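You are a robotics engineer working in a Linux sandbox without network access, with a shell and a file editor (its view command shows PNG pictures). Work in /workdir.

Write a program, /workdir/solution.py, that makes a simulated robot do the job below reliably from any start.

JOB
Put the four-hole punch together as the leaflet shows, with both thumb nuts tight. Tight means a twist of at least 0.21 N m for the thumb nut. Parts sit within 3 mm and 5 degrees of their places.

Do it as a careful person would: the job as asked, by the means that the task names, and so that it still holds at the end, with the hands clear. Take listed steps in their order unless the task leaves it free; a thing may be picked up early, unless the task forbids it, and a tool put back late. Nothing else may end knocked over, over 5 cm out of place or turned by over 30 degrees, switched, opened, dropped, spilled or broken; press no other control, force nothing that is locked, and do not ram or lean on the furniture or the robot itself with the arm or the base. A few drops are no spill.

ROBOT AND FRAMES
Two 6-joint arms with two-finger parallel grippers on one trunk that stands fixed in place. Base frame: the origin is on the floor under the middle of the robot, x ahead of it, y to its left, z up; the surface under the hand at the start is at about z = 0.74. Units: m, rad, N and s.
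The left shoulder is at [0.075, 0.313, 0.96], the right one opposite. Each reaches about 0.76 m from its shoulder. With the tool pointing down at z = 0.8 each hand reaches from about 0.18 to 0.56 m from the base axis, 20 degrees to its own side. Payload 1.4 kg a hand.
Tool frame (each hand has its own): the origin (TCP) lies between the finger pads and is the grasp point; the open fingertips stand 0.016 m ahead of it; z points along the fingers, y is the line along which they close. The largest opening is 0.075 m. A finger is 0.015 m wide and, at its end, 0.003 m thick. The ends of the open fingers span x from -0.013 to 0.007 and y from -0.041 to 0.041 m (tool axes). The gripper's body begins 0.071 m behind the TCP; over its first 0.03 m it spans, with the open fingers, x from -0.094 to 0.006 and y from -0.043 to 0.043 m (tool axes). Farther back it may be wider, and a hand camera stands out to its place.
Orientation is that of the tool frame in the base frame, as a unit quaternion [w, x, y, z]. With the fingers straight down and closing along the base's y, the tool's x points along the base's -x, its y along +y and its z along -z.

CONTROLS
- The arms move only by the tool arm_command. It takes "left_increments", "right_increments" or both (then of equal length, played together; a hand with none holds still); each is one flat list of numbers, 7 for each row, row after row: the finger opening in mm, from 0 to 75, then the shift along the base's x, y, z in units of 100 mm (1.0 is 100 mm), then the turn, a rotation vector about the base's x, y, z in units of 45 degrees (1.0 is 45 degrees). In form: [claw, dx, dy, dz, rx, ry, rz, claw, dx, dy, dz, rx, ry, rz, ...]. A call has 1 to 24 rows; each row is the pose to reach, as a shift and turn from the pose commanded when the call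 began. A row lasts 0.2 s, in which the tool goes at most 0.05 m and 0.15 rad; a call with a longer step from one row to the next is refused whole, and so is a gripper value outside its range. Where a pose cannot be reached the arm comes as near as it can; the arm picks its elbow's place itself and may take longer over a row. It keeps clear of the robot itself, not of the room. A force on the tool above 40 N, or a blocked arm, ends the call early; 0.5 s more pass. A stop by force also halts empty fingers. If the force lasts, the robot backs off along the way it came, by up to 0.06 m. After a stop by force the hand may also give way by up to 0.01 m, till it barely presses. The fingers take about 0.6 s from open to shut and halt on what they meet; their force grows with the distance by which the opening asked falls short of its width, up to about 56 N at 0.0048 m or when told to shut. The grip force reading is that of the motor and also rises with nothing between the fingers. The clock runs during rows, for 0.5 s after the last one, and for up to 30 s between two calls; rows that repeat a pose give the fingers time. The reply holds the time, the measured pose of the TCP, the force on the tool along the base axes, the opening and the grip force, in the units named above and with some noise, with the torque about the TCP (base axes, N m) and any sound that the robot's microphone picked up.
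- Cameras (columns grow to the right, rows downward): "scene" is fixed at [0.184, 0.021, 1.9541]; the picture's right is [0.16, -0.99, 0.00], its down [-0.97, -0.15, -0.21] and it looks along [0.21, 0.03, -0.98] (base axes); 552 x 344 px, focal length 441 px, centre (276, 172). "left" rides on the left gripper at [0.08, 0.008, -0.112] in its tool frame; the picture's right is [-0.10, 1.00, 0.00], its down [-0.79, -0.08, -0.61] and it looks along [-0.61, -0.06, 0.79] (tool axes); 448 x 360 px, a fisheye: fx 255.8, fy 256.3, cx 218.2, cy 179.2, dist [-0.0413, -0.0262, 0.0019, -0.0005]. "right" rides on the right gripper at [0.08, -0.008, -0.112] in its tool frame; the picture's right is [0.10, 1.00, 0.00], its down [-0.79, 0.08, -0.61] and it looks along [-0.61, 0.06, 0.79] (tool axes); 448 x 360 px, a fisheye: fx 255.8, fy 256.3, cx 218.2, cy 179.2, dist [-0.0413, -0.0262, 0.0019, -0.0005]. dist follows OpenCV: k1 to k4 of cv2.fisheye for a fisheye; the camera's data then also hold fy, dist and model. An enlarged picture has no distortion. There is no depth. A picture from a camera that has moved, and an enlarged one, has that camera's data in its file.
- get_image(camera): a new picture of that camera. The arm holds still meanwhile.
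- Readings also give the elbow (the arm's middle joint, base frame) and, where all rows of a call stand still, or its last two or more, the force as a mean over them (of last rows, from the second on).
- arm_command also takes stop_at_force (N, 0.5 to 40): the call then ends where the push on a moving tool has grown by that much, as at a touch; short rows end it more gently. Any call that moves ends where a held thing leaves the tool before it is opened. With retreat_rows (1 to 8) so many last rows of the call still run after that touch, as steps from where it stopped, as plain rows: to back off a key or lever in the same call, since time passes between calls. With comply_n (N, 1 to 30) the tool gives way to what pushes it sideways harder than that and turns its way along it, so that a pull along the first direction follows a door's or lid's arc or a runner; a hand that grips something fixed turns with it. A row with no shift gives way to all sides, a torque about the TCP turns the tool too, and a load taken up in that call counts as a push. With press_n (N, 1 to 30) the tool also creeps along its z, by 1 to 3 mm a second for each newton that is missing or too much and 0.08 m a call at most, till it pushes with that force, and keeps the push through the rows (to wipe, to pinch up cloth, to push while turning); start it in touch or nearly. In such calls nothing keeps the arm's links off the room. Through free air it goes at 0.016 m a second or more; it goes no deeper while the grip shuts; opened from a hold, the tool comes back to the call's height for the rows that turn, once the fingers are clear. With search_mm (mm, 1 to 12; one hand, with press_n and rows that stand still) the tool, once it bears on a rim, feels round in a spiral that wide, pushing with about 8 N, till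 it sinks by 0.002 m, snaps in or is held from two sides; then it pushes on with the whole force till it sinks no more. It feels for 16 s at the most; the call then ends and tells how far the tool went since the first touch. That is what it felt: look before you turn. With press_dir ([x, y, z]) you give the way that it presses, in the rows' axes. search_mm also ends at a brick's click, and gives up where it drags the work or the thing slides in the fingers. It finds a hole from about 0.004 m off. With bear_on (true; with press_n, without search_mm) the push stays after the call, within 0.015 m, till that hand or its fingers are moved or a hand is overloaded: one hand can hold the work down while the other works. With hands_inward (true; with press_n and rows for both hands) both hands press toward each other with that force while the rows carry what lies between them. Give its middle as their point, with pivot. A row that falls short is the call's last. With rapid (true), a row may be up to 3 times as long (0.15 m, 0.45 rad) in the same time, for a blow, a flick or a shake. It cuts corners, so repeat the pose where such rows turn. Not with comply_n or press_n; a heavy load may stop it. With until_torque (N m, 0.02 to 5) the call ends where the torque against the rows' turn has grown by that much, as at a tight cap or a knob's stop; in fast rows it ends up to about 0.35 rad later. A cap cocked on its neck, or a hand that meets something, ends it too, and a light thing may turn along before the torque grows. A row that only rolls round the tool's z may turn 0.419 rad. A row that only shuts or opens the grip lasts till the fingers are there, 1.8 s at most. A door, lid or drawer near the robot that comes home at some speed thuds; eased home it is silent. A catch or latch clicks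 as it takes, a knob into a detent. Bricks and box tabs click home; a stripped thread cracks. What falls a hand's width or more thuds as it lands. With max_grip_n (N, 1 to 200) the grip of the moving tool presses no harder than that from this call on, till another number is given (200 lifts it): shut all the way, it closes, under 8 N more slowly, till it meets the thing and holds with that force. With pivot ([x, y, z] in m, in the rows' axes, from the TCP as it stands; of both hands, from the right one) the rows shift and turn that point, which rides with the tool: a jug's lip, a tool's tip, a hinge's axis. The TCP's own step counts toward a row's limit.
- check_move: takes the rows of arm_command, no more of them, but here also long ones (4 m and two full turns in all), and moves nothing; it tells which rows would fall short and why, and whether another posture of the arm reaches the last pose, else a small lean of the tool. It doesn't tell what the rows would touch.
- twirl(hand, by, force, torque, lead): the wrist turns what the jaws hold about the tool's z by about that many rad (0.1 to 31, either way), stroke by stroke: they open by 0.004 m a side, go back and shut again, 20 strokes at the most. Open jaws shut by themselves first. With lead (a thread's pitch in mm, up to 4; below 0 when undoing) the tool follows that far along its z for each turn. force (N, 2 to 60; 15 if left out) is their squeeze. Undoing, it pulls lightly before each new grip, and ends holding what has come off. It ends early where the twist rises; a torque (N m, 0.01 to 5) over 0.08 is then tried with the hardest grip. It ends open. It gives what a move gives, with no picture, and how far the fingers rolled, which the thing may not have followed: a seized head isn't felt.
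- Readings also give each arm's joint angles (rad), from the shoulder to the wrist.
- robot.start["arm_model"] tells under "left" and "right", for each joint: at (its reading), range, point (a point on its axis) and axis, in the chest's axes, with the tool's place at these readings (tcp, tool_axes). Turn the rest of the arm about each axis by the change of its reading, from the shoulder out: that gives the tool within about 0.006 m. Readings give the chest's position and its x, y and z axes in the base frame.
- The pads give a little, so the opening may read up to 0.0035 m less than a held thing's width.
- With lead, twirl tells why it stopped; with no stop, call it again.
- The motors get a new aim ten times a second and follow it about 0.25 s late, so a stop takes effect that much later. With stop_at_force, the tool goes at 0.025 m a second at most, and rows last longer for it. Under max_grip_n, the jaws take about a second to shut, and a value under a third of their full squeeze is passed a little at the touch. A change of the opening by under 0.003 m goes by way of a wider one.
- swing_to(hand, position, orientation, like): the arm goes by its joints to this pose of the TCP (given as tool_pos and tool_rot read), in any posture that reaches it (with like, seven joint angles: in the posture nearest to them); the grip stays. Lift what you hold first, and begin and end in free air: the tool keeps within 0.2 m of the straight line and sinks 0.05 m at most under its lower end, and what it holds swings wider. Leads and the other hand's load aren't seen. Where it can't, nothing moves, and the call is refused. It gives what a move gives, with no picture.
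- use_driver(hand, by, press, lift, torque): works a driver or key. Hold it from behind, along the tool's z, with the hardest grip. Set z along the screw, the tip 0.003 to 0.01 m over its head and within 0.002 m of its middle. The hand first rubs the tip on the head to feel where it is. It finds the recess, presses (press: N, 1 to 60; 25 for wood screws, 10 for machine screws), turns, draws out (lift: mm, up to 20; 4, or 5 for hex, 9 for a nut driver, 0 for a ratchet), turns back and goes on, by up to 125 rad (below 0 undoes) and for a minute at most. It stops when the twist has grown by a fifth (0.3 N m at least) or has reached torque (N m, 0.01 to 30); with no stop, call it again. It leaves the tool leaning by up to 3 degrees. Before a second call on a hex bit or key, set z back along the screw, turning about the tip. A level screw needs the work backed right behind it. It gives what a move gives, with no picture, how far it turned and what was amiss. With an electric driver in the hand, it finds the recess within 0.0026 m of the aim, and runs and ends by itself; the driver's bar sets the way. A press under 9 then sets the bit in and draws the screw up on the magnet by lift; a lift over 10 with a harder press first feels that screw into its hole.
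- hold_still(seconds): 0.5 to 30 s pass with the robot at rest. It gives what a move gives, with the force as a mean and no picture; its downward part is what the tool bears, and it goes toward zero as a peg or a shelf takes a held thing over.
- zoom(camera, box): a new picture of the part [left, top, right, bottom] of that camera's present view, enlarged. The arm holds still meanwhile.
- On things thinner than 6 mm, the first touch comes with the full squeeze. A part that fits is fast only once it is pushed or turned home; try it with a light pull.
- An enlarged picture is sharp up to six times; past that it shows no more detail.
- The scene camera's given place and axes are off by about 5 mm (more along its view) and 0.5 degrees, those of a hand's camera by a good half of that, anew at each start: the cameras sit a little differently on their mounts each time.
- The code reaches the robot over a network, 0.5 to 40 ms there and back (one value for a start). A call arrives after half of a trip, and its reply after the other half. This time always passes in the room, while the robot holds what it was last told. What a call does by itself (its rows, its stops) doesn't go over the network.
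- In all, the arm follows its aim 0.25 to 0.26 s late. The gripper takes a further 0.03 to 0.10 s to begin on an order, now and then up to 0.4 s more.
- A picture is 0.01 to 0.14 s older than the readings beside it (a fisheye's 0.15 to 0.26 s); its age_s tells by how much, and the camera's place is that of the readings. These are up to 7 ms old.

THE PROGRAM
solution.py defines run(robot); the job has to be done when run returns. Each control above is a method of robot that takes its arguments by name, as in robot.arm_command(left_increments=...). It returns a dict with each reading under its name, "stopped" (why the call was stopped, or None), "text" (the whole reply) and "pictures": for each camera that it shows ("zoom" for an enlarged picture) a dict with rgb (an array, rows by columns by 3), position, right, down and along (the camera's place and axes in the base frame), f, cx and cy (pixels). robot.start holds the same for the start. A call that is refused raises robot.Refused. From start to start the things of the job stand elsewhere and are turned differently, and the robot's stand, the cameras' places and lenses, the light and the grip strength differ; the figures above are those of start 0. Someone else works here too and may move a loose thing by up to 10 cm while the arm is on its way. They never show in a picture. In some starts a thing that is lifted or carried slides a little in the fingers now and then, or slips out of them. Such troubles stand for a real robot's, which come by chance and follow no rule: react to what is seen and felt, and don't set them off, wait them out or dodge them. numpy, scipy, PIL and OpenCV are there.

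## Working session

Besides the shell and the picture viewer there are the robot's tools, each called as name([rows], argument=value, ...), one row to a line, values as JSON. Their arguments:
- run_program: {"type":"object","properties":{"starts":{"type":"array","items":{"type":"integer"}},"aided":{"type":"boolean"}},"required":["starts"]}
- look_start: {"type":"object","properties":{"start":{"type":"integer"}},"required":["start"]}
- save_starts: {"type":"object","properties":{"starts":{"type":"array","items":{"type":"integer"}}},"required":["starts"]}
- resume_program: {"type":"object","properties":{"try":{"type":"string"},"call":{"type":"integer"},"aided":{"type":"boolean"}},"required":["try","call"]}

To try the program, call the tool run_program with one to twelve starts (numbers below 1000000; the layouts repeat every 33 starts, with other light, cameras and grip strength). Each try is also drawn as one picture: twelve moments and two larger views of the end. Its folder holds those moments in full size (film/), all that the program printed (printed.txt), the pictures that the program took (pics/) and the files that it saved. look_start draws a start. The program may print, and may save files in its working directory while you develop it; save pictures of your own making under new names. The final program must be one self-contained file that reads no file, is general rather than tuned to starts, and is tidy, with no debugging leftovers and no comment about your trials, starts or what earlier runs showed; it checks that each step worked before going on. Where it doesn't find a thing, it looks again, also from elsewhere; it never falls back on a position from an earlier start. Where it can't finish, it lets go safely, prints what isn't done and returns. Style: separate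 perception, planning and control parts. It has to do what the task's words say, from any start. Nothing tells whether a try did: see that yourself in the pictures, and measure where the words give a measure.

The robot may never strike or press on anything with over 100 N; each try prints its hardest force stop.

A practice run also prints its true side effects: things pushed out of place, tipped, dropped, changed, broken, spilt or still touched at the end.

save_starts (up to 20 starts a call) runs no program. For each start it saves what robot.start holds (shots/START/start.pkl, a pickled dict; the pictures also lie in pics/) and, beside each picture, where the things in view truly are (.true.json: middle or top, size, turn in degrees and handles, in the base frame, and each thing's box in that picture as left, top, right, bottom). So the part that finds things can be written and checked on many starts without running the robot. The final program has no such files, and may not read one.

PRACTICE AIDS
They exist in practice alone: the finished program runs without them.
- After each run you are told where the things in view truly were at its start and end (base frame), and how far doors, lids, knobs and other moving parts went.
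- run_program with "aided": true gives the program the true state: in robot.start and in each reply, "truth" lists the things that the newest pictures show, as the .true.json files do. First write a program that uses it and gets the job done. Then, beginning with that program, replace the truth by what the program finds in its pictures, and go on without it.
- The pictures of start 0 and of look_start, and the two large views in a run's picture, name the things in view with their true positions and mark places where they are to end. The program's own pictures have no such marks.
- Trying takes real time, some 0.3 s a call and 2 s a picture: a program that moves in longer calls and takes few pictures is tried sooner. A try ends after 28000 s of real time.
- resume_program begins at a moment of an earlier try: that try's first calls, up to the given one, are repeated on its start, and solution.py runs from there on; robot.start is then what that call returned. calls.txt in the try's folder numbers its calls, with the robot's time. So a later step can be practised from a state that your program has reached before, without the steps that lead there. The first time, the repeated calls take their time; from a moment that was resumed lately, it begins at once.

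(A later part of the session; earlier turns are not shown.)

View /tmp/sheet1.png

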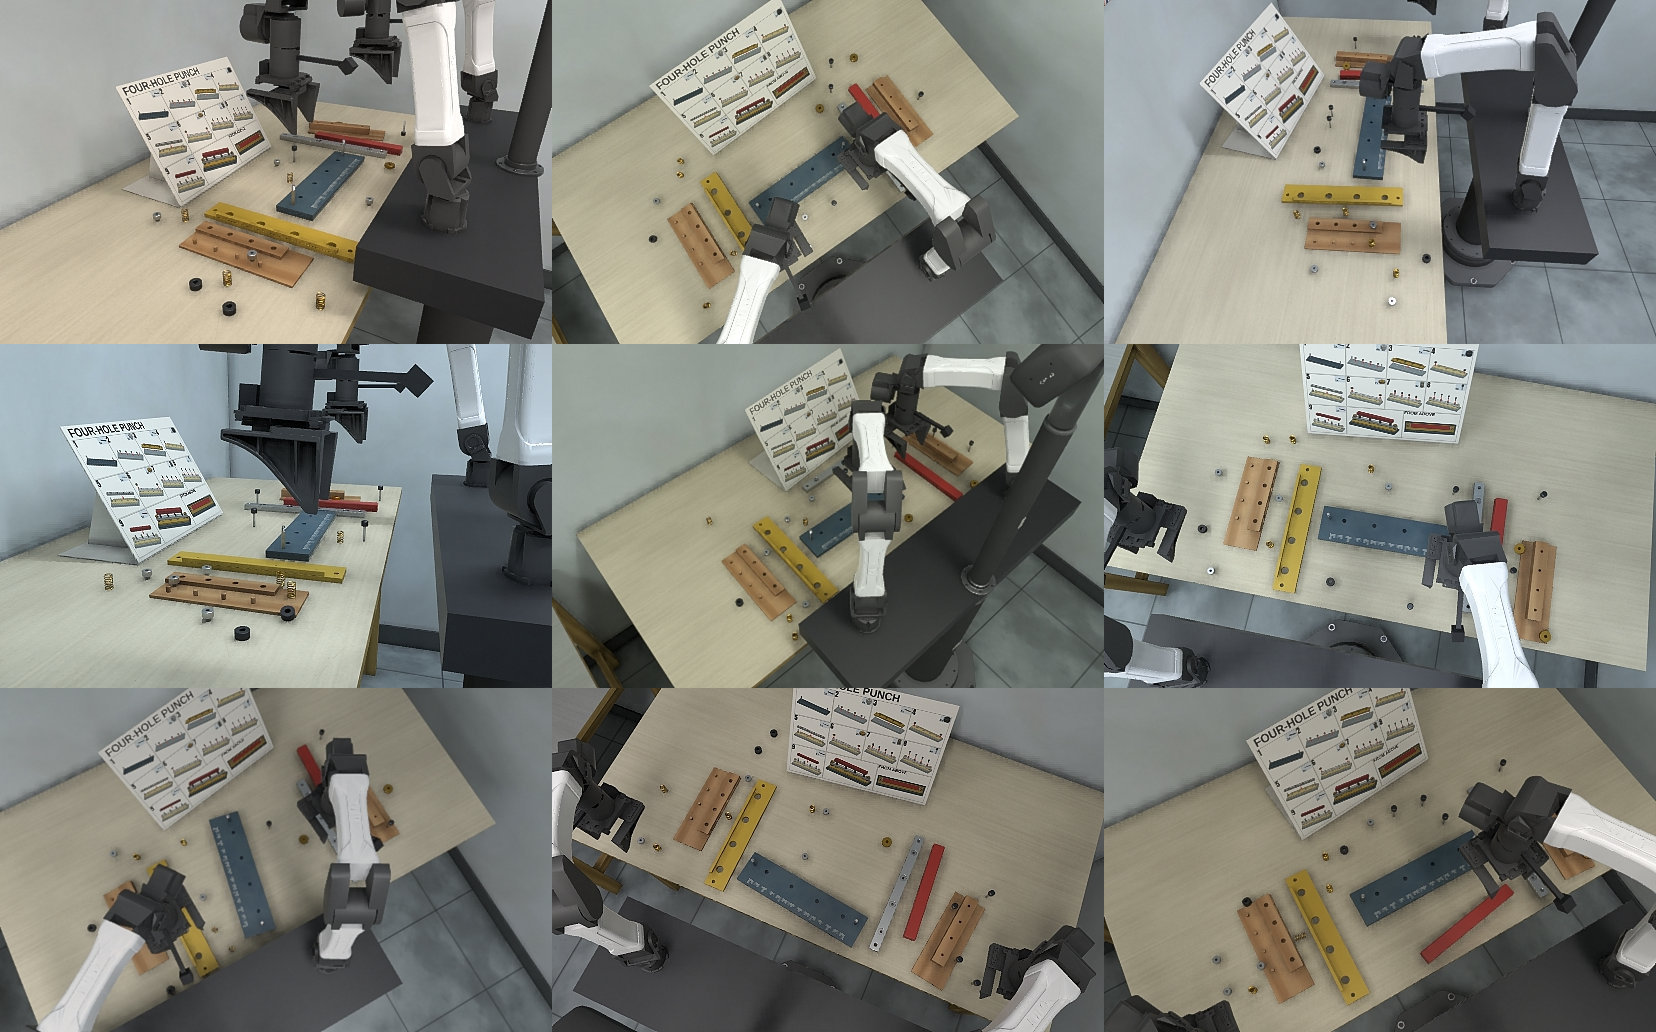

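```bash
cd /workdir; ls runs/002_start8 runs/002_start8/pics; head -c 4500 runs/002_start8/printed.txt; python3 -c "
from PIL import Image
import glob
fs=sorted(glob.glob('runs/002_start8/pics/*zoom.png'))
print(fs)
W=Image.new('RGB',(552*3,344*3))
for i,f in enumerate(fs[1:]):
    W.paste(Image.open(f),(552*(i%3),344*(i//3)))
W.save('/tmp/leaf.png')
"
```

```text
runs/002_start8:
calls.txt
film
film.png
pics
printed.txt
solution.py

runs/002_start8/pics:
000_left.json
000_left.png
000_right.json
000_right.png
000_scene.json
000_scene.png
001_zoom.json
001_zoom.png
002_zoom.json
002_zoom.png
003_zoom.json
003_zoom.png
004_zoom.json
004_zoom.png
005_zoom.json
005_zoom.png
006_zoom.json
006_zoom.png
007_zoom.json
007_zoom.png
008_zoom.json
008_zoom.png
009_zoom.json
009_zoom.png
010_zoom.json
010_zoom.png
['Refused', 'start']
{'name': 'punch base', 'centre': [0.537, -0.041, 0.773], 'size': [0.36, 0.09, 0.066], 'yaw': 101.0, 'tilt': 0, 'foot_top_z': [0.74, 0.806]}
{'name': 'punch die', 'centre': [0.401, 0.008, 0.748], 'size': [0.018, 0.017, 0.017], 'yaw': -18.0, 'tilt': 0, 'foot_top_z': [0.74, 0.757]}
{'name': 'return spring', 'centre': [0.367, -0.041, 0.753], 'size': [0.016, 0.015, 0.026], 'yaw': 36.0, 'tilt': 0, 'foot_top_z': [0.74, 0.766]}
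{'name': 'punch pin', 'centre': [0.69, -0.366, 0.764], 'size': [0.016, 0.016, 0.049], 'yaw': 124.0, 'tilt': 0, 'foot_top_z': [0.74, 0.789]}
{'name': 'punch die', 'centre': [0.364, 0.11, 0.748], 'size': [0.018, 0.017, 0.017], 'yaw': -180.0, 'tilt': 0, 'foot_top_z': [0.74, 0.757]}
{'name': 'return spring', 'centre': [0.768, 0.29, 0.753], 'size': [0.016, 0.015, 0.026], 'yaw': 84.0, 'tilt': 0, 'foot_top_z': [0.74, 0.766]}
{'name': 'punch pin', 'centre': [0.478, -0.516, 0.764], 'size': [0.016, 0.016, 0.049], 'yaw': -108.0, 'tilt': 0, 'foot_top_z': [0.74, 0.789]}
{'name': 'punch die', 'centre': [0.329, -0.001, 0.748], 'size': [0.018, 0.017, 0.017], 'yaw': -21.0, 'tilt': 0, 'foot_top_z': [0.74, 0.757]}
{'name': 'return spring', 'centre': [0.403, 0.38, 0.753], 'size': [0.016, 0.015, 0.026], 'yaw': -179.0, 'tilt': 0, 'foot_top_z': [0.74, 0.766]}
{'name': 'punch pin', 'centre': [0.638, -0.161, 0.764], 'size': [0.016, 0.016, 0.049], 'yaw': -115.0, 'tilt': 0, 'foot_top_z': [0.74, 0.789]}
{'name': 'punch die', 'centre': [0.324, 0.266, 0.748], 'size': [0.018, 0.017, 0.017], 'yaw': -8.0, 'tilt': 0, 'foot_top_z': [0.74, 0.757]}
{'name': 'return spring', 'centre': [0.661, 0.296, 0.753], 'size': [0.016, 0.015, 0.026], 'yaw': -8.0, 'tilt': 0, 'foot_top_z': [0.74, 0.766]}
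{'name': 'punch pin', 'centre': [0.734, -0.299, 0.764], 'size': [0.016, 0.016, 0.049], 'yaw': 15.0, 'tilt': 0, 'foot_top_z': [0.74, 0.789]}
{'name': 'spacer collar', 'centre': [0.427, 0.245, 0.746], 'size': [0.022, 0.021, 0.012], 'yaw': 2.0, 'tilt': 0, 'foot_top_z': [0.74, 0.752]}
{'name': 'spacer collar', 'centre': [0.491, 0.436, 0.746], 'size': [0.022, 0.021, 0.012], 'yaw': -162.0, 'tilt': 0, 'foot_top_z': [0.74, 0.752]}
{'name': 'paper bed', 'centre': [0.48, 0.188, 0.749], 'size': [0.344, 0.058, 0.019], 'yaw': 0.0, 'tilt': 0, 'foot_top_z': [0.74, 0.759]}
dict_keys(['stopped', 'text', '2.65 times; it has an f, cx and cy of its own', 'truth', 'pictures']) 2.65 times; it has an f, cx and cy of its own {'position': array([ 0.058 , -0.0214,  1.815 ]), 'right': array([ 0.1078, -0.9942,  0.    ]), 'down': array([-0.9169, -0.0994, -0.3865]), 'along': array([ 0.3843,  0.0417, -0.9223]), 'f': 1142.4, 'cx': 188.7, 'cy': 455.1, 'age_s': 0.047, 'rgb': (344, 552, 3)}
dict_keys(['stopped', 'text', '6.88 times; it has an f, cx and cy of its own', 'truth', 'pictures']) 6.88 times; it has an f, cx and cy of its own {'position': array([ 0.058 , -0.0214,  1.815 ]), 'right': array([ 0.1078, -0.9942,  0.    ]), 'down': array([-0.9169, -0.0994, -0.3865]), 'along': array([ 0.3843,  0.0417, -0.9223]), 'f': 2970.2, 'cx': 393.0, 'cy': 1114.6, 'age_s': 0.077, 'rgb': (344, 552, 3)}
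dict_keys(['stopped', 'text', '6.88 times; it has an f, cx and cy of its own', 'truth', 'pictures']) 6.88 times; it has an f, cx and cy of its own {'position': array([ 0.058 , -0.0214,  1.815 ]), 'right': array([ 0.1078, -0.9942,  0.    ]), 'down': array([-0.9169, -0.0994, -0.3865]), 'along': array([ 0.3843,  0.0417, -0.9223]), 'f': 2970.2, 'cx': 49.0, 'cy': 1114.6, 'age_s': 0.097, 'rgb': (344, 552, 3)}
dict_keys(['stopped', 'text', '6.88 times; it has an f, cx and cy of its own', 'truth', 'pictures']) 6.88 times; it has an f, cx and cy of its own {'position': array([ 0.058 , -0.0214,  1.815 ]), 'right': array([ 0.1078, -0.9942,  0.    ]), 'down': array([-0.9169, -0.0994, -0.3865]), 'along': array([ 0.3843,  0.0417, -0.9223]), 'f': 2970.2, 'cx': -295.0, 'cy': 1114.6, 'age_s': 0.06, 'rgb': (344, 552, 3)}
dict_keys(['stopped', 'text', '6.88 times; it has an f, cx and cy of its own', 'truth', 'pictures']) 6.88 times; it has an f, cx and cy of its own {'position': array([ 0.058 , -0.0214,  1.815 ]), 'right': array([ 0.1078, -0.9942,  0.    ]), 'down': array([-0.9169, -0.0994, -0.3865]), 'along': array([ 0.3843,  0.0417, -0.9223]), 'f': 2970.2, 'cx': 393.0, 'cy': 866.9, 'age_s': 0.08, 'rgb': (344, 552, 3)}
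dict_keys(['stopped', 'text', '6.88 times; it has an f, cx and cy of its own', 'truth', 'pictures']) 6.88 times; it has an f, cx and cy of its own {'position': array([ 0.058 , -0.021['runs/002_start8/pics/001_zoom.png', 'runs/002_start8/pics/002_zoom.png', 'runs/002_start8/pics/003_zoom.png', 'runs/002_start8/pics/004_zoom.png', 'runs/002_start8/pics/005_zoom.png', 'runs/002_start8/pics/006_zoom.png', 'runs/002_start8/pics/007_zoom.png', 'runs/002_start8/pics/008_zoom.png', 'runs/002_start8/pics/009_zoom.png', 'runs/002_start8/pics/010_zoom.png']
```

View /tmp/leaf.png

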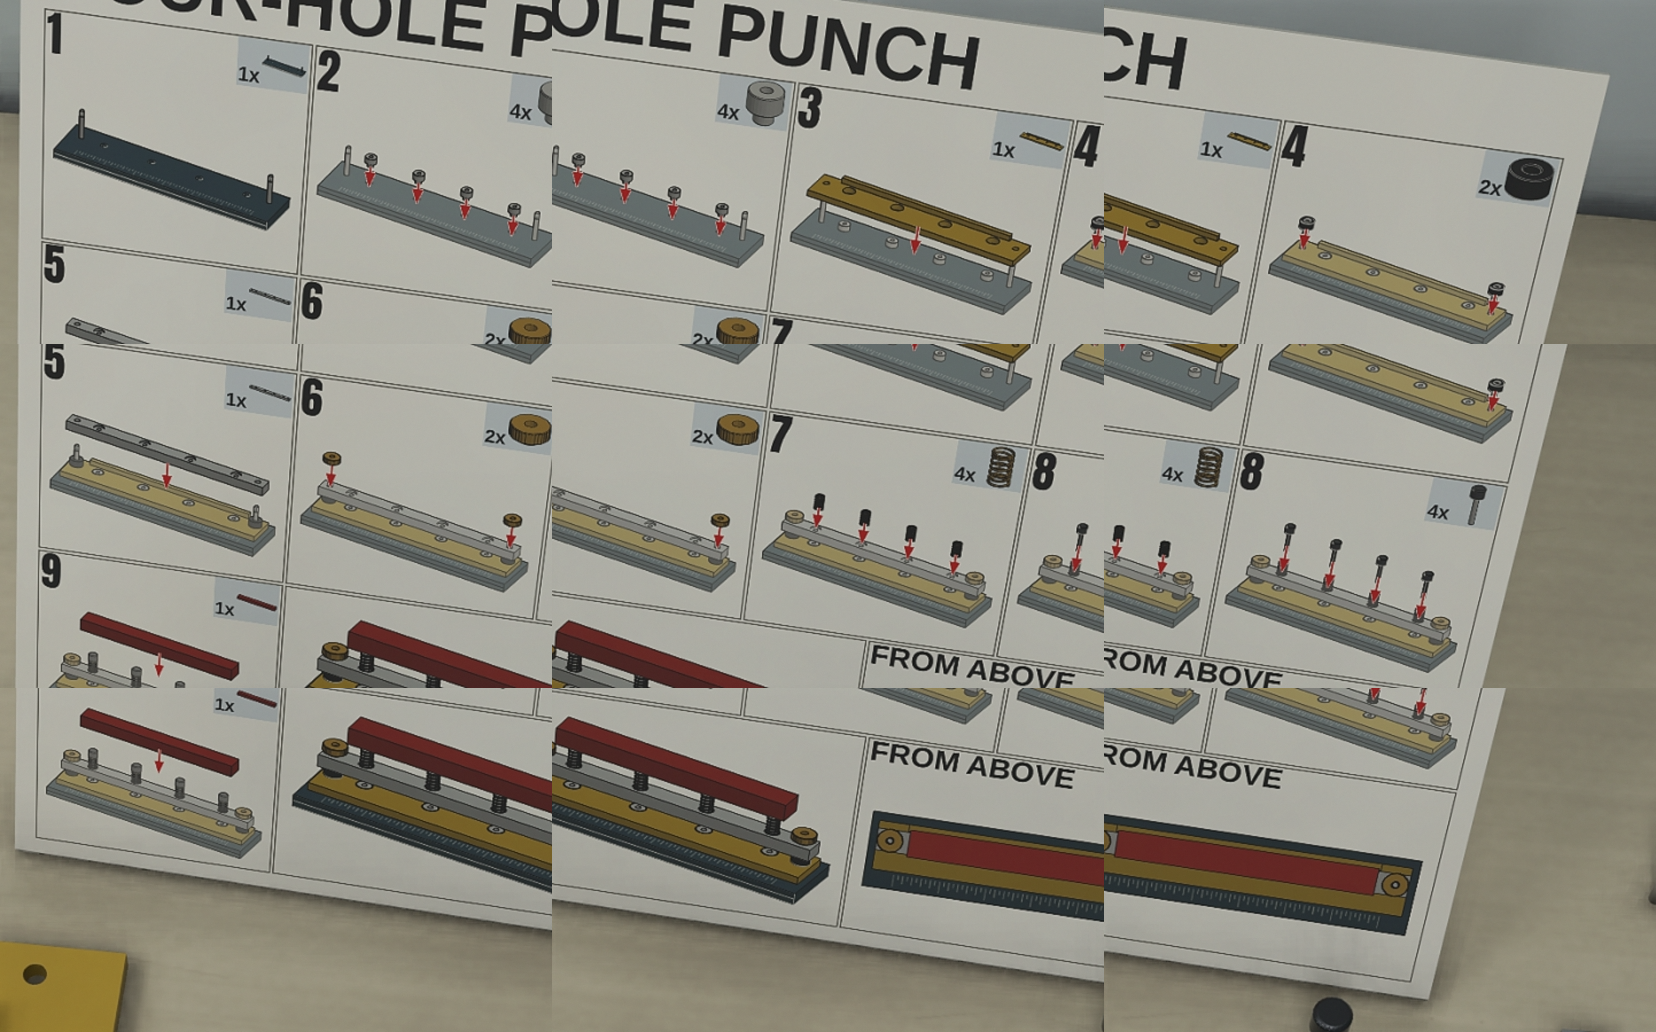

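```bash
cd /workdir; cat > solution.py <<'E'
import numpy as np, json, time
def run(robot):
    p=robot.start['pictures']['scene']
    seen={}
    t0=time.time()
    # tile the view with zooms and gather the truth
    def proj(X):
        d=np.array(X)-p['position']; z=d@p['along']
        return p['cx']+p['f']*(d@p['right'])/z, p['cy']+p['f']*(d@p['down'])/z
    for X in [(0.3,-0.4,0.75),(0.5,-0.4,0.75),(0.3,-0.2,0.75),(0.55,-0.2,0.75),(0.45,0,0.75)]:
        u,v=proj(X)
        u=np.clip(u,70,552-70); v=np.clip(v,45,344-45)
        r=robot.zoom(camera='scene',box=[u-69,v-43,u+69,v+43])
        for t in r['truth']: seen[(t['name'],tuple(t['centre']))]=t
    for t in robot.start['truth']: seen[(t['name'],tuple(t['centre']))]=t
    for k in sorted(seen): print(seen[k])
    done=set()
    for k in sorted(seen):
        t=seen[k]
        if t['name'] in done: continue
        done.add(t['name'])
        pts=[t['centre']]
        if t['size'][0]>0.2:
            a=np.radians(t['yaw']); d=np.array([np.cos(a),np.sin(a),0])*(t['size'][0]/2-0.03)
            pts=[np.array(t['centre'])+d,np.array(t['centre'])-d]
        for X in pts:
            u,v=proj(X)
            if not(0<u<552 and 0<v<344): continue
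            u=np.clip(u,46,552-46); v=np.clip(v,29,344-29)
            r=robot.zoom(camera='scene',box=[u-46,v-28.6,u+46,v+28.6])
            print(t['name'],u,v)
    print('real',time.time()-t0)
E
```

```text
(no output)
```

run_program(starts=[3,13], aided=true)

```text
start 3: the program ran to its end; ended at 0 s after 13 calls; force stops 0; side effects: none; picture: runs/003_start3/film.png
truly, at the start (base frame, m): punch base middle [0.418, 0.022, 0.773], turned -91.0 degrees; punch die middle [0.268, 0.283, 0.748], turned -147.0 degrees; return spring middle [0.269, 0.465, 0.753], turned -128.0 degrees; punch pin middle [0.502, -0.118, 0.764], turned -119.0 degrees; punch die middle [0.317, 0.083, 0.748], turned 50.0 degrees; return spring middle [0.274, 0.039, 0.753], turned 124.0 degrees; punch pin middle [0.427, -0.451, 0.764], turned -55.0 degrees; punch die middle [0.665, 0.244, 0.748], turned -163.0 degrees; return spring middle [0.348, 0.342, 0.759], turned 177.0 degrees; punch pin middle [0.363, -0.408, 0.77], turned 139.0 degrees; punch die middle [0.488, 0.29, 0.748], turned -36.0 degrees; return spring middle [0.611, 0.238, 0.753], turned -164.0 degrees; punch pin middle [0.53, -0.081, 0.764], turned -113.0 degrees; spacer collar middle [0.522, 0.126, 0.746], turned -121.0 degrees; spacer collar middle [0.346, 0.253, 0.746], turned 35.0 degrees; paper bed middle [0.553, 0.508, 0.749], turned -170.0 degrees
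truly, at the end (base frame, m): punch base middle [0.418, 0.022, 0.773], turned -91.0 degrees; punch die middle [0.268, 0.283, 0.748], turned -147.0 degrees; return spring middle [0.269, 0.465, 0.753], turned -128.0 degrees; punch pin middle [0.502, -0.118, 0.764], turned -119.0 degrees; punch die middle [0.317, 0.083, 0.748], turned 50.0 degrees; return spring middle [0.274, 0.039, 0.753], turned 124.0 degrees; punch pin middle [0.427, -0.451, 0.764], turned -55.0 degrees; punch die middle [0.665, 0.244, 0.748], turned -163.0 degrees; return spring middle [0.348, 0.342, 0.759], turned 177.0 degrees; punch pin middle [0.363, -0.408, 0.77], turned 139.0 degrees; punch die middle [0.488, 0.29, 0.748], turned -36.0 degrees; return spring middle [0.611, 0.238, 0.753], turned -164.0 degrees; punch pin middle [0.53, -0.081, 0.764], turned -113.0 degrees; spacer collar middle [0.522, 0.126, 0.746], turned -121.0 degrees; spacer collar middle [0.346, 0.253, 0.746], turned 35.0 degrees; paper bed middle [0.553, 0.508, 0.749], turned -170.0 degrees
8, 0.022, 0.773], 'size': [0.36, 0.09, 0.066], 'yaw': -91.0, 'tilt': 0, 'foot_top_z': [0.74, 0.806]}
{'name': 'punch die', 'centre': [0.268, 0.283, 0.748], 'size': [0.018, 0.017, 0.017], 'yaw': -147.0, 'tilt': 0, 'foot_top_z': [0.74, 0.757]}
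{'name': 'punch die', 'centre': [0.317, 0.083, 0.748], 'size': [0.018, 0.017, 0.017], 'yaw': 50.0, 'tilt': 0, 'foot_top_z': [0.74, 0.757]}
{'name': 'punch die', 'centre': [0.488, 0.29, 0.748], 'size': [0.018, 0.017, 0.017], 'yaw': -36.0, 'tilt': 0, 'foot_top_z': [0.74, 0.757]}
{'name': 'punch die', 'centre': [0.665, 0.244, 0.748], 'size': [0.018, 0.017, 0.017], 'yaw': -163.0, 'tilt': 0, 'foot_top_z': [0.74, 0.757]}
{'name': 'punch pin', 'centre': [0.363, -0.408, 0.77], 'size': [0.016, 0.016, 0.049], 'yaw': 139.0, 'tilt': 0, 'foot_top_z': [0.746, 0.795]}
{'name': 'punch pin', 'centre': [0.427, -0.451, 0.764], 'size': [0.016, 0.016, 0.049], 'yaw': -55.0, 'tilt': 0, 'foot_top_z': [0.74, 0.789]}
{'name': 'punch pin', 'centre': [0.502, -0.118, 0.764], 'size': [0.016, 0.016, 0.049], 'yaw': -119.0, 'tilt': 0, 'foot_top_z': [0.74, 0.789]}
{'name': 'punch pin', 'centre': [0.53, -0.081, 0.764], 'size': [0.016, 0.016, 0.049], 'yaw': -113.0, 'tilt': 0, 'foot_top_z': [0.74, 0.789]}
{'name': 'return spring', 'centre': [0.269, 0.465, 0.753], 'size': [0.016, 0.015, 0.026], 'yaw': -128.0, 'tilt': 0, 'foot_top_z': [0.74, 0.766]}
{'name': 'return spring', 'centre': [0.274, 0.039, 0.753], 'size': [0.016, 0.015, 0.026], 'yaw': 124.0, 'tilt': 0, 'foot_top_z': [0.74, 0.766]}
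{'name': 'return spring', 'centre': [0.348, 0.342, 0.759], 'size': [0.016, 0.015, 0.026], 'yaw': 177.0, 'tilt': 0, 'foot_top_z': [0.746, 0.772]}
{'name': 'return spring', 'centre': [0.611, 0.238, 0.753], 'size': [0.016, 0.015, 0.026], 'yaw': -164.0, 'tilt': 0, 'foot_top_z': [0.74, 0.766]}
{'name': 'spacer collar', 'centre': [0.346, 0.253, 0.746], 'size': [0.022, 0.021, 0.012], 'yaw': 35.0, 'tilt': 0, 'foot_top_z': [0.74, 0.752]}
{'name': 'spacer collar', 'centre': [0.522, 0.126, 0.746], 'size': [0.022, 0.021, 0.012], 'yaw': -121.0, 'tilt': 0, 'foot_top_z': [0.74, 0.752]}
paper bed 258.8504574818446 282.0880685715202
paper bed 92.63045226961404 266.4376165170812
punch base 339.47630145452865 151.66882559437252
punch base 307.70102449711896 193.3181998181559
punch die 370.1695583095227 238.90877755072077
punch pin 374.02079910551754 127.94431768005296
return spring 351.385780895525 291.25840434422446
spacer collar 332.7310794461812 226.3747814099503
real 4.252518177032471

start 13: the program ran to its end; ended at 0 s after 13 calls; force stops 0; side effects: none; picture: runs/003_start13/film.png
truly, at the start (base frame, m): punch base middle [0.444, -0.159, 0.773], turned -89.0 degrees; punch die middle [0.587, 0.216, 0.754], turned -148.0 degrees; return spring middle [0.696, 0.246, 0.753], turned -1.0 degrees; punch pin middle [0.657, -0.426, 0.764], turned -162.0 degrees; punch die middle [0.657, 0.188, 0.748], turned -175.0 degrees; return spring middle [0.358, -0.131, 0.753], turned -68.0 degrees; punch pin middle [0.586, -0.195, 0.764], turned -42.0 degrees; punch die middle [0.561, 0.141, 0.748], turned -66.0 degrees; return spring middle [0.417, 0.148, 0.753], turned 85.0 degrees; punch pin middle [0.307, -0.155, 0.764], turned -120.0 degrees; punch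 die middle [0.483, 0.305, 0.748], turned 177.0 degrees; return spring middle [0.383, 0.201, 0.759], turned -130.0 degrees; punch pin middle [0.308, -0.59, 0.764], turned -116.0 degrees; spacer collar middle [0.416, 0.337, 0.746], turned 18.0 degrees; spacer collar middle [0.371, 0.267, 0.75], turned 149.0 degrees; paper bed middle [0.487, 0.081, 0.749], turned 1.0 degrees
truly, at the end (base frame, m): punch base middle [0.444, -0.159, 0.773], turned -89.0 degrees; punch die middle [0.587, 0.216, 0.754], turned -148.0 degrees; return spring middle [0.696, 0.246, 0.753], turned -1.0 degrees; punch pin middle [0.657, -0.426, 0.764], turned -162.0 degrees; punch die middle [0.657, 0.188, 0.748], turned -175.0 degrees; return spring middle [0.358, -0.131, 0.753], turned -68.0 degrees; punch pin middle [0.586, -0.195, 0.764], turned -42.0 degrees; punch die middle [0.561, 0.141, 0.748], turned -66.0 degrees; return spring middle [0.417, 0.148, 0.753], turned 85.0 degrees; punch pin middle [0.307, -0.155, 0.764], turned -120.0 degrees; punch die middle [0.483, 0.305, 0.748], turned 177.0 degrees; return spring middle [0.383, 0.201, 0.759], turned -130.0 degrees; punch pin middle [0.308, -0.59, 0.764], turned -116.0 degrees; spacer collar middle [0.416, 0.337, 0.746], turned 18.0 degrees; spacer collar middle [0.371, 0.267, 0.75], turned 149.0 degrees; paper bed middle [0.487, 0.081, 0.749], turned 1.0 degrees
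59, 0.773], 'size': [0.36, 0.09, 0.066], 'yaw': -89.0, 'tilt': 0, 'foot_top_z': [0.74, 0.806]}
{'name': 'punch die', 'centre': [0.483, 0.305, 0.748], 'size': [0.018, 0.017, 0.017], 'yaw': 177.0, 'tilt': 0, 'foot_top_z': [0.74, 0.757]}
{'name': 'punch die', 'centre': [0.561, 0.141, 0.748], 'size': [0.018, 0.017, 0.017], 'yaw': -66.0, 'tilt': 0, 'foot_top_z': [0.74, 0.757]}
{'name': 'punch die', 'centre': [0.587, 0.216, 0.754], 'size': [0.018, 0.017, 0.017], 'yaw': -148.0, 'tilt': 0, 'foot_top_z': [0.746, 0.763]}
{'name': 'punch die', 'centre': [0.657, 0.188, 0.748], 'size': [0.018, 0.017, 0.017], 'yaw': -175.0, 'tilt': 0, 'foot_top_z': [0.74, 0.757]}
{'name': 'punch pin', 'centre': [0.307, -0.155, 0.764], 'size': [0.016, 0.016, 0.049], 'yaw': -120.0, 'tilt': 0, 'foot_top_z': [0.74, 0.789]}
{'name': 'punch pin', 'centre': [0.308, -0.59, 0.764], 'size': [0.016, 0.016, 0.049], 'yaw': -116.0, 'tilt': 0, 'foot_top_z': [0.74, 0.789]}
{'name': 'punch pin', 'centre': [0.586, -0.195, 0.764], 'size': [0.016, 0.016, 0.049], 'yaw': -42.0, 'tilt': 0, 'foot_top_z': [0.74, 0.789]}
{'name': 'punch pin', 'centre': [0.657, -0.426, 0.764], 'size': [0.016, 0.016, 0.049], 'yaw': -162.0, 'tilt': 0, 'foot_top_z': [0.74, 0.789]}
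{'name': 'return spring', 'centre': [0.358, -0.131, 0.753], 'size': [0.016, 0.015, 0.026], 'yaw': -68.0, 'tilt': 0, 'foot_top_z': [0.74, 0.766]}
{'name': 'return spring', 'centre': [0.383, 0.201, 0.759], 'size': [0.016, 0.015, 0.026], 'yaw': -130.0, 'tilt': 0, 'foot_top_z': [0.746, 0.772]}
{'name': 'return spring', 'centre': [0.417, 0.148, 0.753], 'size': [0.016, 0.015, 0.026], 'yaw': 85.0, 'tilt': 0, 'foot_top_z': [0.74, 0.766]}
{'name': 'return spring', 'centre': [0.696, 0.246, 0.753], 'size': [0.016, 0.015, 0.026], 'yaw': -1.0, 'tilt': 0, 'foot_top_z': [0.74, 0.766]}
{'name': 'spacer collar', 'centre': [0.371, 0.267, 0.75], 'size': [0.022, 0.021, 0.012], 'yaw': 149.0, 'tilt': 23, 'foot_top_z': [0.738, 0.761]}
{'name': 'spacer collar', 'centre': [0.416, 0.337, 0.746], 'size': [0.022, 0.021, 0.012], 'yaw': 18.0, 'tilt': 0, 'foot_top_z': [0.74, 0.752]}
paper bed 190.6144120418707 214.1414464965852
paper bed 332.12087226639676 228.76300791164675
punch base 321.6075769854258 164.42292401483292
punch base 293.84186740094935 197.62363239361778
punch die 210.61986801341237 273.2873564765909
punch pin 368.25835296795935 187.9980376035508
return spring 343.81421792241974 193.69207341616817
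spacer collar 290.9728769830423 271.0594688609326
real 3.9987452030181885
```

```bash
cd /workdir; ls runs; cat runs/*start3/printed.txt;  tail -3 runs/*start13/printed.txt; cat runs/*start3/calls.txt | head -5
```

```text
002_start8
003_start13
003_start3
{'name': 'paper bed', 'centre': [0.553, 0.508, 0.749], 'size': [0.344, 0.058, 0.019], 'yaw': -170.0, 'tilt': 0, 'foot_top_z': [0.74, 0.759]}
{'name': 'punch base', 'centre': [0.418, 0.022, 0.773], 'size': [0.36, 0.09, 0.066], 'yaw': -91.0, 'tilt': 0, 'foot_top_z': [0.74, 0.806]}
{'name': 'punch die', 'centre': [0.268, 0.283, 0.748], 'size': [0.018, 0.017, 0.017], 'yaw': -147.0, 'tilt': 0, 'foot_top_z': [0.74, 0.757]}
{'name': 'punch die', 'centre': [0.317, 0.083, 0.748], 'size': [0.018, 0.017, 0.017], 'yaw': 50.0, 'tilt': 0, 'foot_top_z': [0.74, 0.757]}
{'name': 'punch die', 'centre': [0.488, 0.29, 0.748], 'size': [0.018, 0.017, 0.017], 'yaw': -36.0, 'tilt': 0, 'foot_top_z': [0.74, 0.757]}
{'name': 'punch die', 'centre': [0.665, 0.244, 0.748], 'size': [0.018, 0.017, 0.017], 'yaw': -163.0, 'tilt': 0, 'foot_top_z': [0.74, 0.757]}
{'name': 'punch pin', 'centre': [0.363, -0.408, 0.77], 'size': [0.016, 0.016, 0.049], 'yaw': 139.0, 'tilt': 0, 'foot_top_z': [0.746, 0.795]}
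{'name': 'punch pin', 'centre': [0.427, -0.451, 0.764], 'size': [0.016, 0.016, 0.049], 'yaw': -55.0, 'tilt': 0, 'foot_top_z': [0.74, 0.789]}
{'name': 'punch pin', 'centre': [0.502, -0.118, 0.764], 'size': [0.016, 0.016, 0.049], 'yaw': -119.0, 'tilt': 0, 'foot_top_z': [0.74, 0.789]}
{'name': 'punch pin', 'centre': [0.53, -0.081, 0.764], 'size': [0.016, 0.016, 0.049], 'yaw': -113.0, 'tilt': 0, 'foot_top_z': [0.74, 0.789]}
{'name': 'return spring', 'centre': [0.269, 0.465, 0.753], 'size': [0.016, 0.015, 0.026], 'yaw': -128.0, 'tilt': 0, 'foot_top_z': [0.74, 0.766]}
{'name': 'return spring', 'centre': [0.274, 0.039, 0.753], 'size': [0.016, 0.015, 0.026], 'yaw': 124.0, 'tilt': 0, 'foot_top_z': [0.74, 0.766]}
{'name': 'return spring', 'centre': [0.348, 0.342, 0.759], 'size': [0.016, 0.015, 0.026], 'yaw': 177.0, 'tilt': 0, 'foot_top_z': [0.746, 0.772]}
{'name': 'return spring', 'centre': [0.611, 0.238, 0.753], 'size': [0.016, 0.015, 0.026], 'yaw': -164.0, 'tilt': 0, 'foot_top_z': [0.74, 0.766]}
{'name': 'spacer collar', 'centre': [0.346, 0.253, 0.746], 'size': [0.022, 0.021, 0.012], 'yaw': 35.0, 'tilt': 0, 'foot_top_z': [0.74, 0.752]}
{'name': 'spacer collar', 'centre': [0.522, 0.126, 0.746], 'size': [0.022, 0.021, 0.012], 'yaw': -121.0, 'tilt': 0, 'foot_top_z': [0.74, 0.752]}
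paper bed 258.8504574818446 282.0880685715202
paper bed 92.63045226961404 266.4376165170812
punch base 339.47630145452865 151.66882559437252
punch base 307.70102449711896 193.3181998181559
punch die 370.1695583095227 238.90877755072077
punch pin 374.02079910551754 127.94431768005296
return spring 351.385780895525 291.25840434422446
spacer collar 332.7310794461812 226.3747814099503
real 4.252518177032471
return spring 343.81421792241974 193.69207341616817
spacer collar 290.9728769830423 271.0594688609326
real 3.9987452030181885
1 0.0 s zoom
2 0.1 s zoom
3 0.1 s zoom
4 0.1 s zoom
5 0.2 s zoom
```

```bash
cd /workdir; mkdir -p dev; cat > dev/sheet.py <<'E'
import sys,glob
from PIL import Image, ImageDraw
def sheet(fs,out,cols=3,scale=1.0):
    ims=[Image.open(f).convert('RGB') for f in fs]
    w=int(max(i.width for i in ims)*scale); h=int(max(i.height for i in ims)*scale)
    rows=(len(ims)+cols-1)//cols
    W=Image.new('RGB',(w*cols,h*rows))
    for i,(im,f) in enumerate(zip(ims,fs)):
        if scale!=1: im=im.resize((int(im.width*scale),int(im.height*scale)),Image.LANCZOS)
        ImageDraw.Draw(im).text((3,3),f.split('/')[-1][:-4],fill=(255,0,255))
        W.paste(im,(w*(i%cols),h*(i//cols)))
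    W.save(out)
if __name__=='__main__':
    out=sys.argv[1]; cols=int(sys.argv[2]); scale=float(sys.argv[3])
    sheet(sys.argv[4:],out,cols,scale)
E
python3 dev/sheet.py /tmp/a.png 3 1 runs/003_start3/pics/{002,006,007,009,010,011,012,013}_zoom.png runs/003_start13/pics/013_zoom.png
```

```text
(no output)
```

View /tmp/a.png

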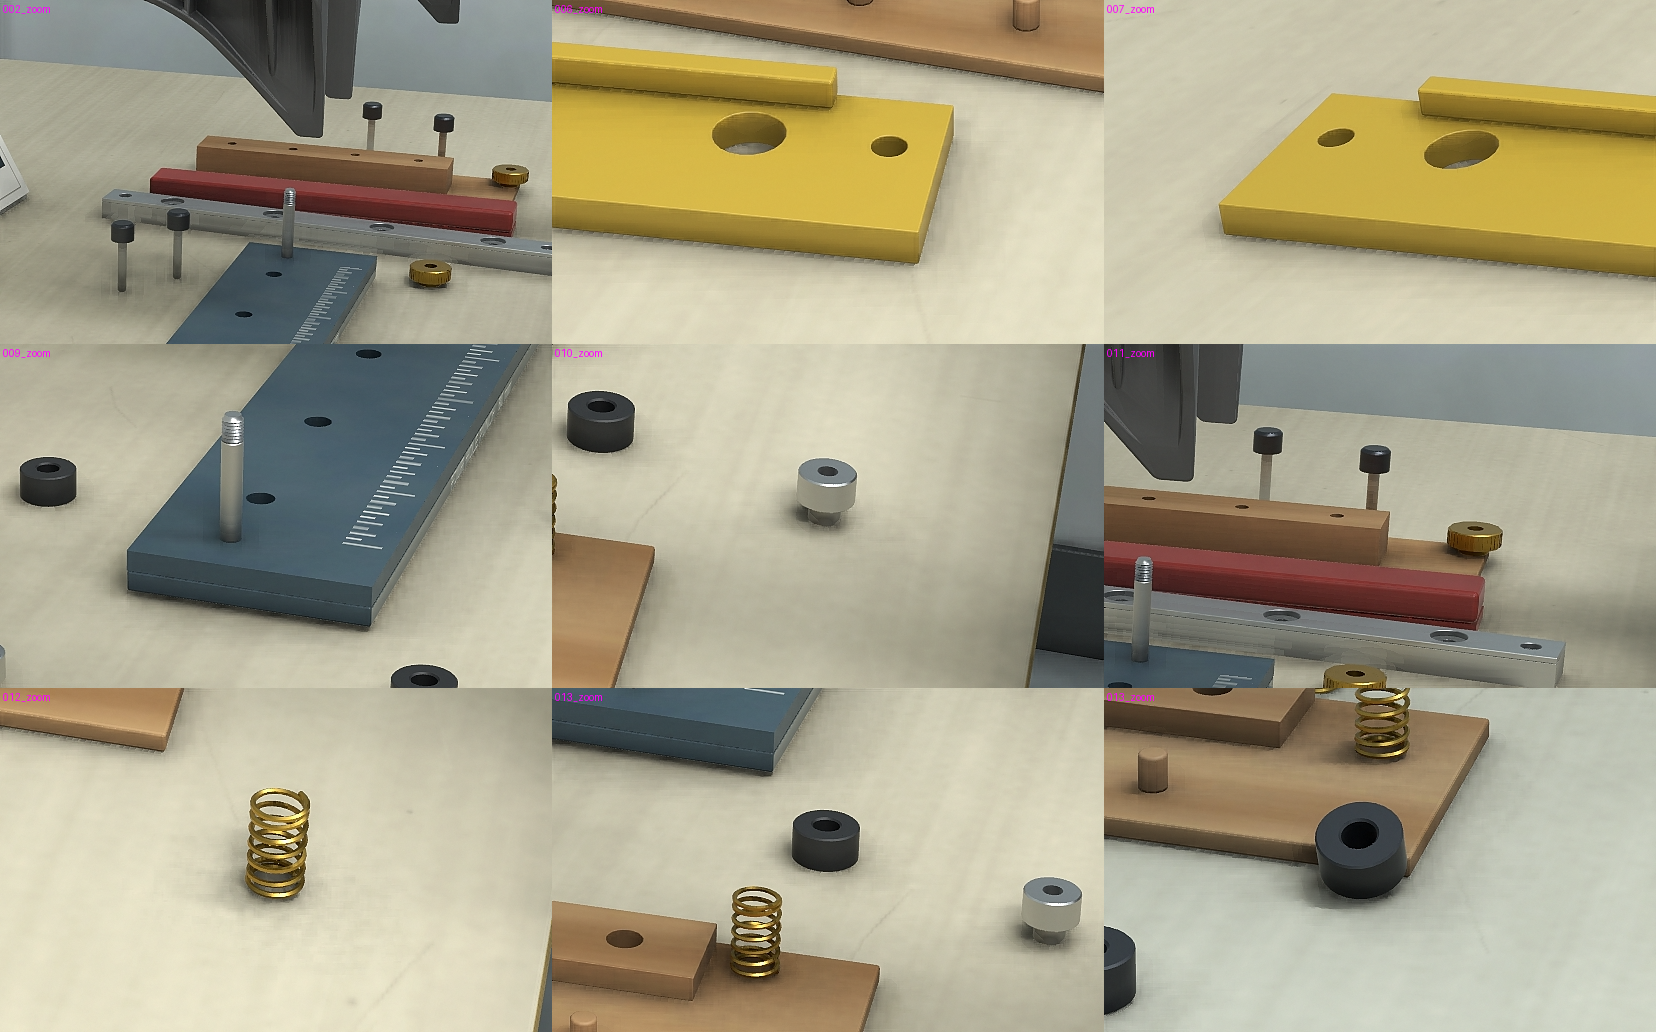

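```bash
cd /workdir; cat > dev/truth.py <<'E'
import json,numpy as np
def truth(s):
    seen={}
    for c in ['scene','left','right']:
        for t in json.load(open(f'/workdir/shots/{s}/pics/000_{c}.true.json'))['things']:
            seen[(t['name'],tuple(t['centre']))]=t
    return [seen[k] for k in sorted(seen)]
E
python3 - <<'E'
import sys,pickle; sys.path.insert(0,'dev')
from truth import *
for s in range(20):
    T=truth(s); d=pickle.load(open(f'shots/{s}/start.pkl','rb'))
    b=[t for t in T if t['name']=='punch base'][0]; p=[t for t in T if t['name']=='paper bed'][0]
    sh=[np.array(d['arm_model'][h]['point'][0][:2]) for h in('left','right')]
    odd=[f"{t['name'].split()[1]}@{t['tilt']}z{t['centre'][2]}" for t in T if t['tilt']>0]
    rr=[(min(np.linalg.norm(np.array(t['centre'][:2])-x) for x in sh),t['name'].split()[1]) for t in T]
    far=[f"{n}:{r:.2f}" for r,n in rr if r>0.56 or r<0.2]
    print(s,len(T),'base',b['centre'][:2],b['yaw'],'bed',p['centre'][:2],p['yaw'],odd,far,'cam',np.round(d['pictures']['scene']['position'],2),round(d['pictures']['scene']['f']),d['chest position'][2],sh[0])
E
```

```text
0 16 base [0.465, 0.05] -90.0 bed [0.457, 0.293] 0.0 ['pin@57z0.755', 'pin@73z0.75', 'pin@180z0.764'] ['pin:0.61', 'spring:0.61', 'collar:0.66'] cam [0.18 0.02 1.95] 441 0.96 [0.06 0.3 ]
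1 16 base [0.354, -0.172] 148.0 bed [0.365, 0.08] 1.0 [] ['die:0.20', 'die:0.59', 'pin:0.61', 'spring:0.14', 'spring:0.58'] cam [-0.01  0.72  1.92] 473 0.9599 [0.06 0.3 ]
2 16 base [0.448, -0.031] -89.0 bed [0.575, 0.009] -84.0 ['die@90z0.749'] ['bed:0.59', 'pin:0.59', 'pin:0.64', 'spring:0.63'] cam [0.16 0.97 1.72] 442 0.96 [0.06 0.3 ]
3 16 base [0.418, 0.022] -91.0 bed [0.553, 0.508] -170.0 [] ['die:0.61'] cam [0.18 1.08 1.18] 473 0.96 [0.06 0.3 ]
4 16 base [0.463, -0.067] -90.0 bed [0.36, 0.033] -91.0 [] ['die:0.64', 'collar:0.59'] cam [0.2  0.91 1.07] 468 0.96 [0.06 0.3 ]
5 16 base [0.443, 0.049] -95.0 bed [0.48, 0.288] 0.0 [] ['die:0.65', 'die:0.63', 'pin:0.61', 'pin:0.60', 'spring:0.60', 'collar:0.58'] cam [-0.06  0.95  1.13] 473 0.96 [0.06 0.3 ]
6 16 base [0.454, 0.027] 81.0 bed [0.221, 0.003] -96.0 [] ['pin:0.61', 'spring:0.15'] cam [-0.29  0.51  1.96] 452 0.9601 [0.06 0.3 ]
7 16 base [0.486, 0.045] -83.0 bed [0.485, 0.287] 1.0 [] ['die:0.61', 'die:0.61', 'pin:0.60', 'pin:0.66', 'pin:0.70'] cam [ 0.23 -0.04  1.91] 473 0.9598 [0.06 0.3 ]
8 16 base [0.537, -0.041] 101.0 bed [0.48, 0.188] 0.0 [] ['pin:0.59', 'pin:0.63', 'pin:0.67', 'spring:0.60', 'spring:0.71'] cam [ 0.06 -0.02  1.82] 432 0.9601 [0.06 0.3 ]
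9 16 base [0.465, -0.05] -90.0 bed [0.457, 0.213] -3.0 [] ['die:0.56', 'die:0.58', 'die:0.63', 'pin:0.63', 'spring:0.57'] cam [0.17 0.9  1.07] 473 0.9599 [0.06 0.3 ]
10 16 base [0.365, 0.05] -90.0 bed [0.368, 0.295] 0.0 ['pin@180z0.764'] ['die:0.57'] cam [0.02 0.94 1.22] 412 0.96 [0.06 0.3 ]
11 16 base [0.47, -0.155] -88.0 bed [0.48, 0.088] 0.0 [] ['die:0.62', 'pin:0.62', 'pin:0.70', 'spring:0.66'] cam [ 0.24 -0.09  1.89] 376 0.9601 [0.06 0.3 ]
12 16 base [0.456, -0.001] -92.0 bed [0.529, 0.241] 1.0 [] ['die:0.57', 'pin:0.61', 'pin:0.59', 'spring:0.59', 'collar:0.61'] cam [0.39 0.78 1.59] 351 0.9601 [0.06 0.3 ]
13 16 base [0.444, -0.159] -89.0 bed [0.487, 0.081] 1.0 ['collar@23z0.75'] ['die:0.61', 'pin:0.61', 'spring:0.64'] cam [0.2  0.88 1.07] 473 0.9599 [0.06 0.3 ]
14 16 base [0.371, 0.055] -92.0 bed [0.38, 0.288] 0.0 [] ['die:0.18', 'spring:0.18', 'spring:0.60'] cam [-0.25  0.68  1.96] 473 0.9601 [0.06 0.3 ]
15 16 base [0.469, -0.061] -89.0 bed [0.444, 0.179] 1.0 [] ['die:0.60', 'pin:0.60', 'spring:0.64', 'spring:0.60', 'spring:0.62'] cam [ 0.24 -0.07  1.88] 438 0.96 [0.06 0.3 ]
16 16 base [0.378, -0.216] 170.0 bed [0.348, -0.012] 1.0 ['die@99z0.75'] ['die:0.59', 'pin:0.67', 'spring:0.57'] cam [ 0.13 -0.2   1.9 ] 408 0.96 [0.06 0.3 ]
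17 16 base [0.346, 0.054] -98.0 bed [0.452, 0.289] 0.0 [] ['die:0.58', 'spring:0.56', 'collar:0.66', 'collar:0.73'] cam [ 0.13 -0.11  1.92] 442 0.96 [0.06 0.3 ]
18 16 base [0.465, -0.08] -90.0 bed [0.453, 0.195] 0.0 ['spring@90z0.747', 'collar@23z0.75'] ['die:0.65', 'pin:0.58', 'pin:0.59', 'pin:0.62', 'spring:0.60', 'collar:0.62'] cam [0.18 0.2  1.84] 457 0.9602 [0.06 0.3 ]
19 16 base [0.47, 0.044] -91.0 bed [0.48, 0.288] 0.0 [] ['die:0.66', 'pin:0.56'] cam [0.21 1.07 1.7 ] 452 0.9599 [0.06 0.3 ]
```

```bash
cd /workdir; cat > solution.py <<'E'
import numpy as np, json, time
from scipy.spatial.transform import Rotation as Rot
np.set_printoptions(precision=4,suppress=True,linewidth=200)
def q2R(q): return Rot.from_quat([q[1],q[2],q[3],q[0]]).as_matrix()
DOWN=np.diag([-1.,1,-1])
class Arm:
    def __init__(s,robot,h):
        s.r=robot;s.h=h;s.read(robot.start);s.cp=s.p.copy();s.cR=s.R.copy();s.g=75
    def read(s,r):
        s.last=r;s.p=np.array(r[s.h+'_tool_pos']);s.R=q2R(r[s.h+'_tool_rot']);s.q=np.array(r[s.h+'_joint angles']);s.F=np.array(r[s.h+'_wrist_force'])
    def go(s,p,R=None,g=None,v=0.04,hold=0,**kw):
        R=s.cR if R is None else R; s.g=s.g if g is None else g
        d=np.array(p)-s.cp; w=Rot.from_matrix(R@s.cR.T).as_rotvec()
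        n=max(1,int(np.ceil(max(np.linalg.norm(d)/v,np.linalg.norm(w)/0.14))))
        rows=[]
        for i in list(range(1,n+1))+[n]*hold: rows+=[s.g,*(d*i/n*10),*(w*i/n/(np.pi/4))]
        t=time.time()
        r=s.r.arm_command(**{s.h+'_increments':[float(x) for x in rows]},**kw)
        s.cp=np.array(p,float);s.cR=R;s.read(r)
        print('%.1f'%r['time'],'real %.2f'%(time.time()-t),'cmd',s.cp,'err mm',np.round((s.p-s.cp)*1e3,1),'deg',np.round(np.degrees(Rot.from_matrix(s.R@s.cR.T).as_rotvec()),2),'F',s.F,r['stopped'],list(r.get('pictures',{})))
        return r
def run(robot):
    a=Arm(robot,'right')
    r=a.go([0.45,-0.15,0.95],DOWN); print(r['text']); print(r.keys())
    a.go([0.50,-0.15,0.86])
    t=time.time();r=robot.get_image(camera='right');print(time.time()-t,r['text'],r.keys())
    t=time.time();r=robot.zoom(camera='right',box=[149,120,299,240]);print(time.time()-t,r['text'],r['pictures']['zoom'])
    a.go(a.cp,g=0,hold=4)
    robot.get_image(camera='right')
    robot.zoom(camera='right',box=[187,150,261,210])
    a.go(a.cp,g=20,hold=4)
    robot.zoom(camera='right',box=[149,120,299,240])
    for ax in range(3):
        for sgn in [1,-1]:
            for i in range(8):
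                d=np.zeros(3);d[ax]=0.002*sgn
                a.go(a.cp+d)
    r=robot.hold_still(seconds=3); a.read(r); print(a.p-a.cp)
    print(robot.check_move(right_increments=[20,3,0,0,0,0,0]))
E
```

```text
(no output)
```

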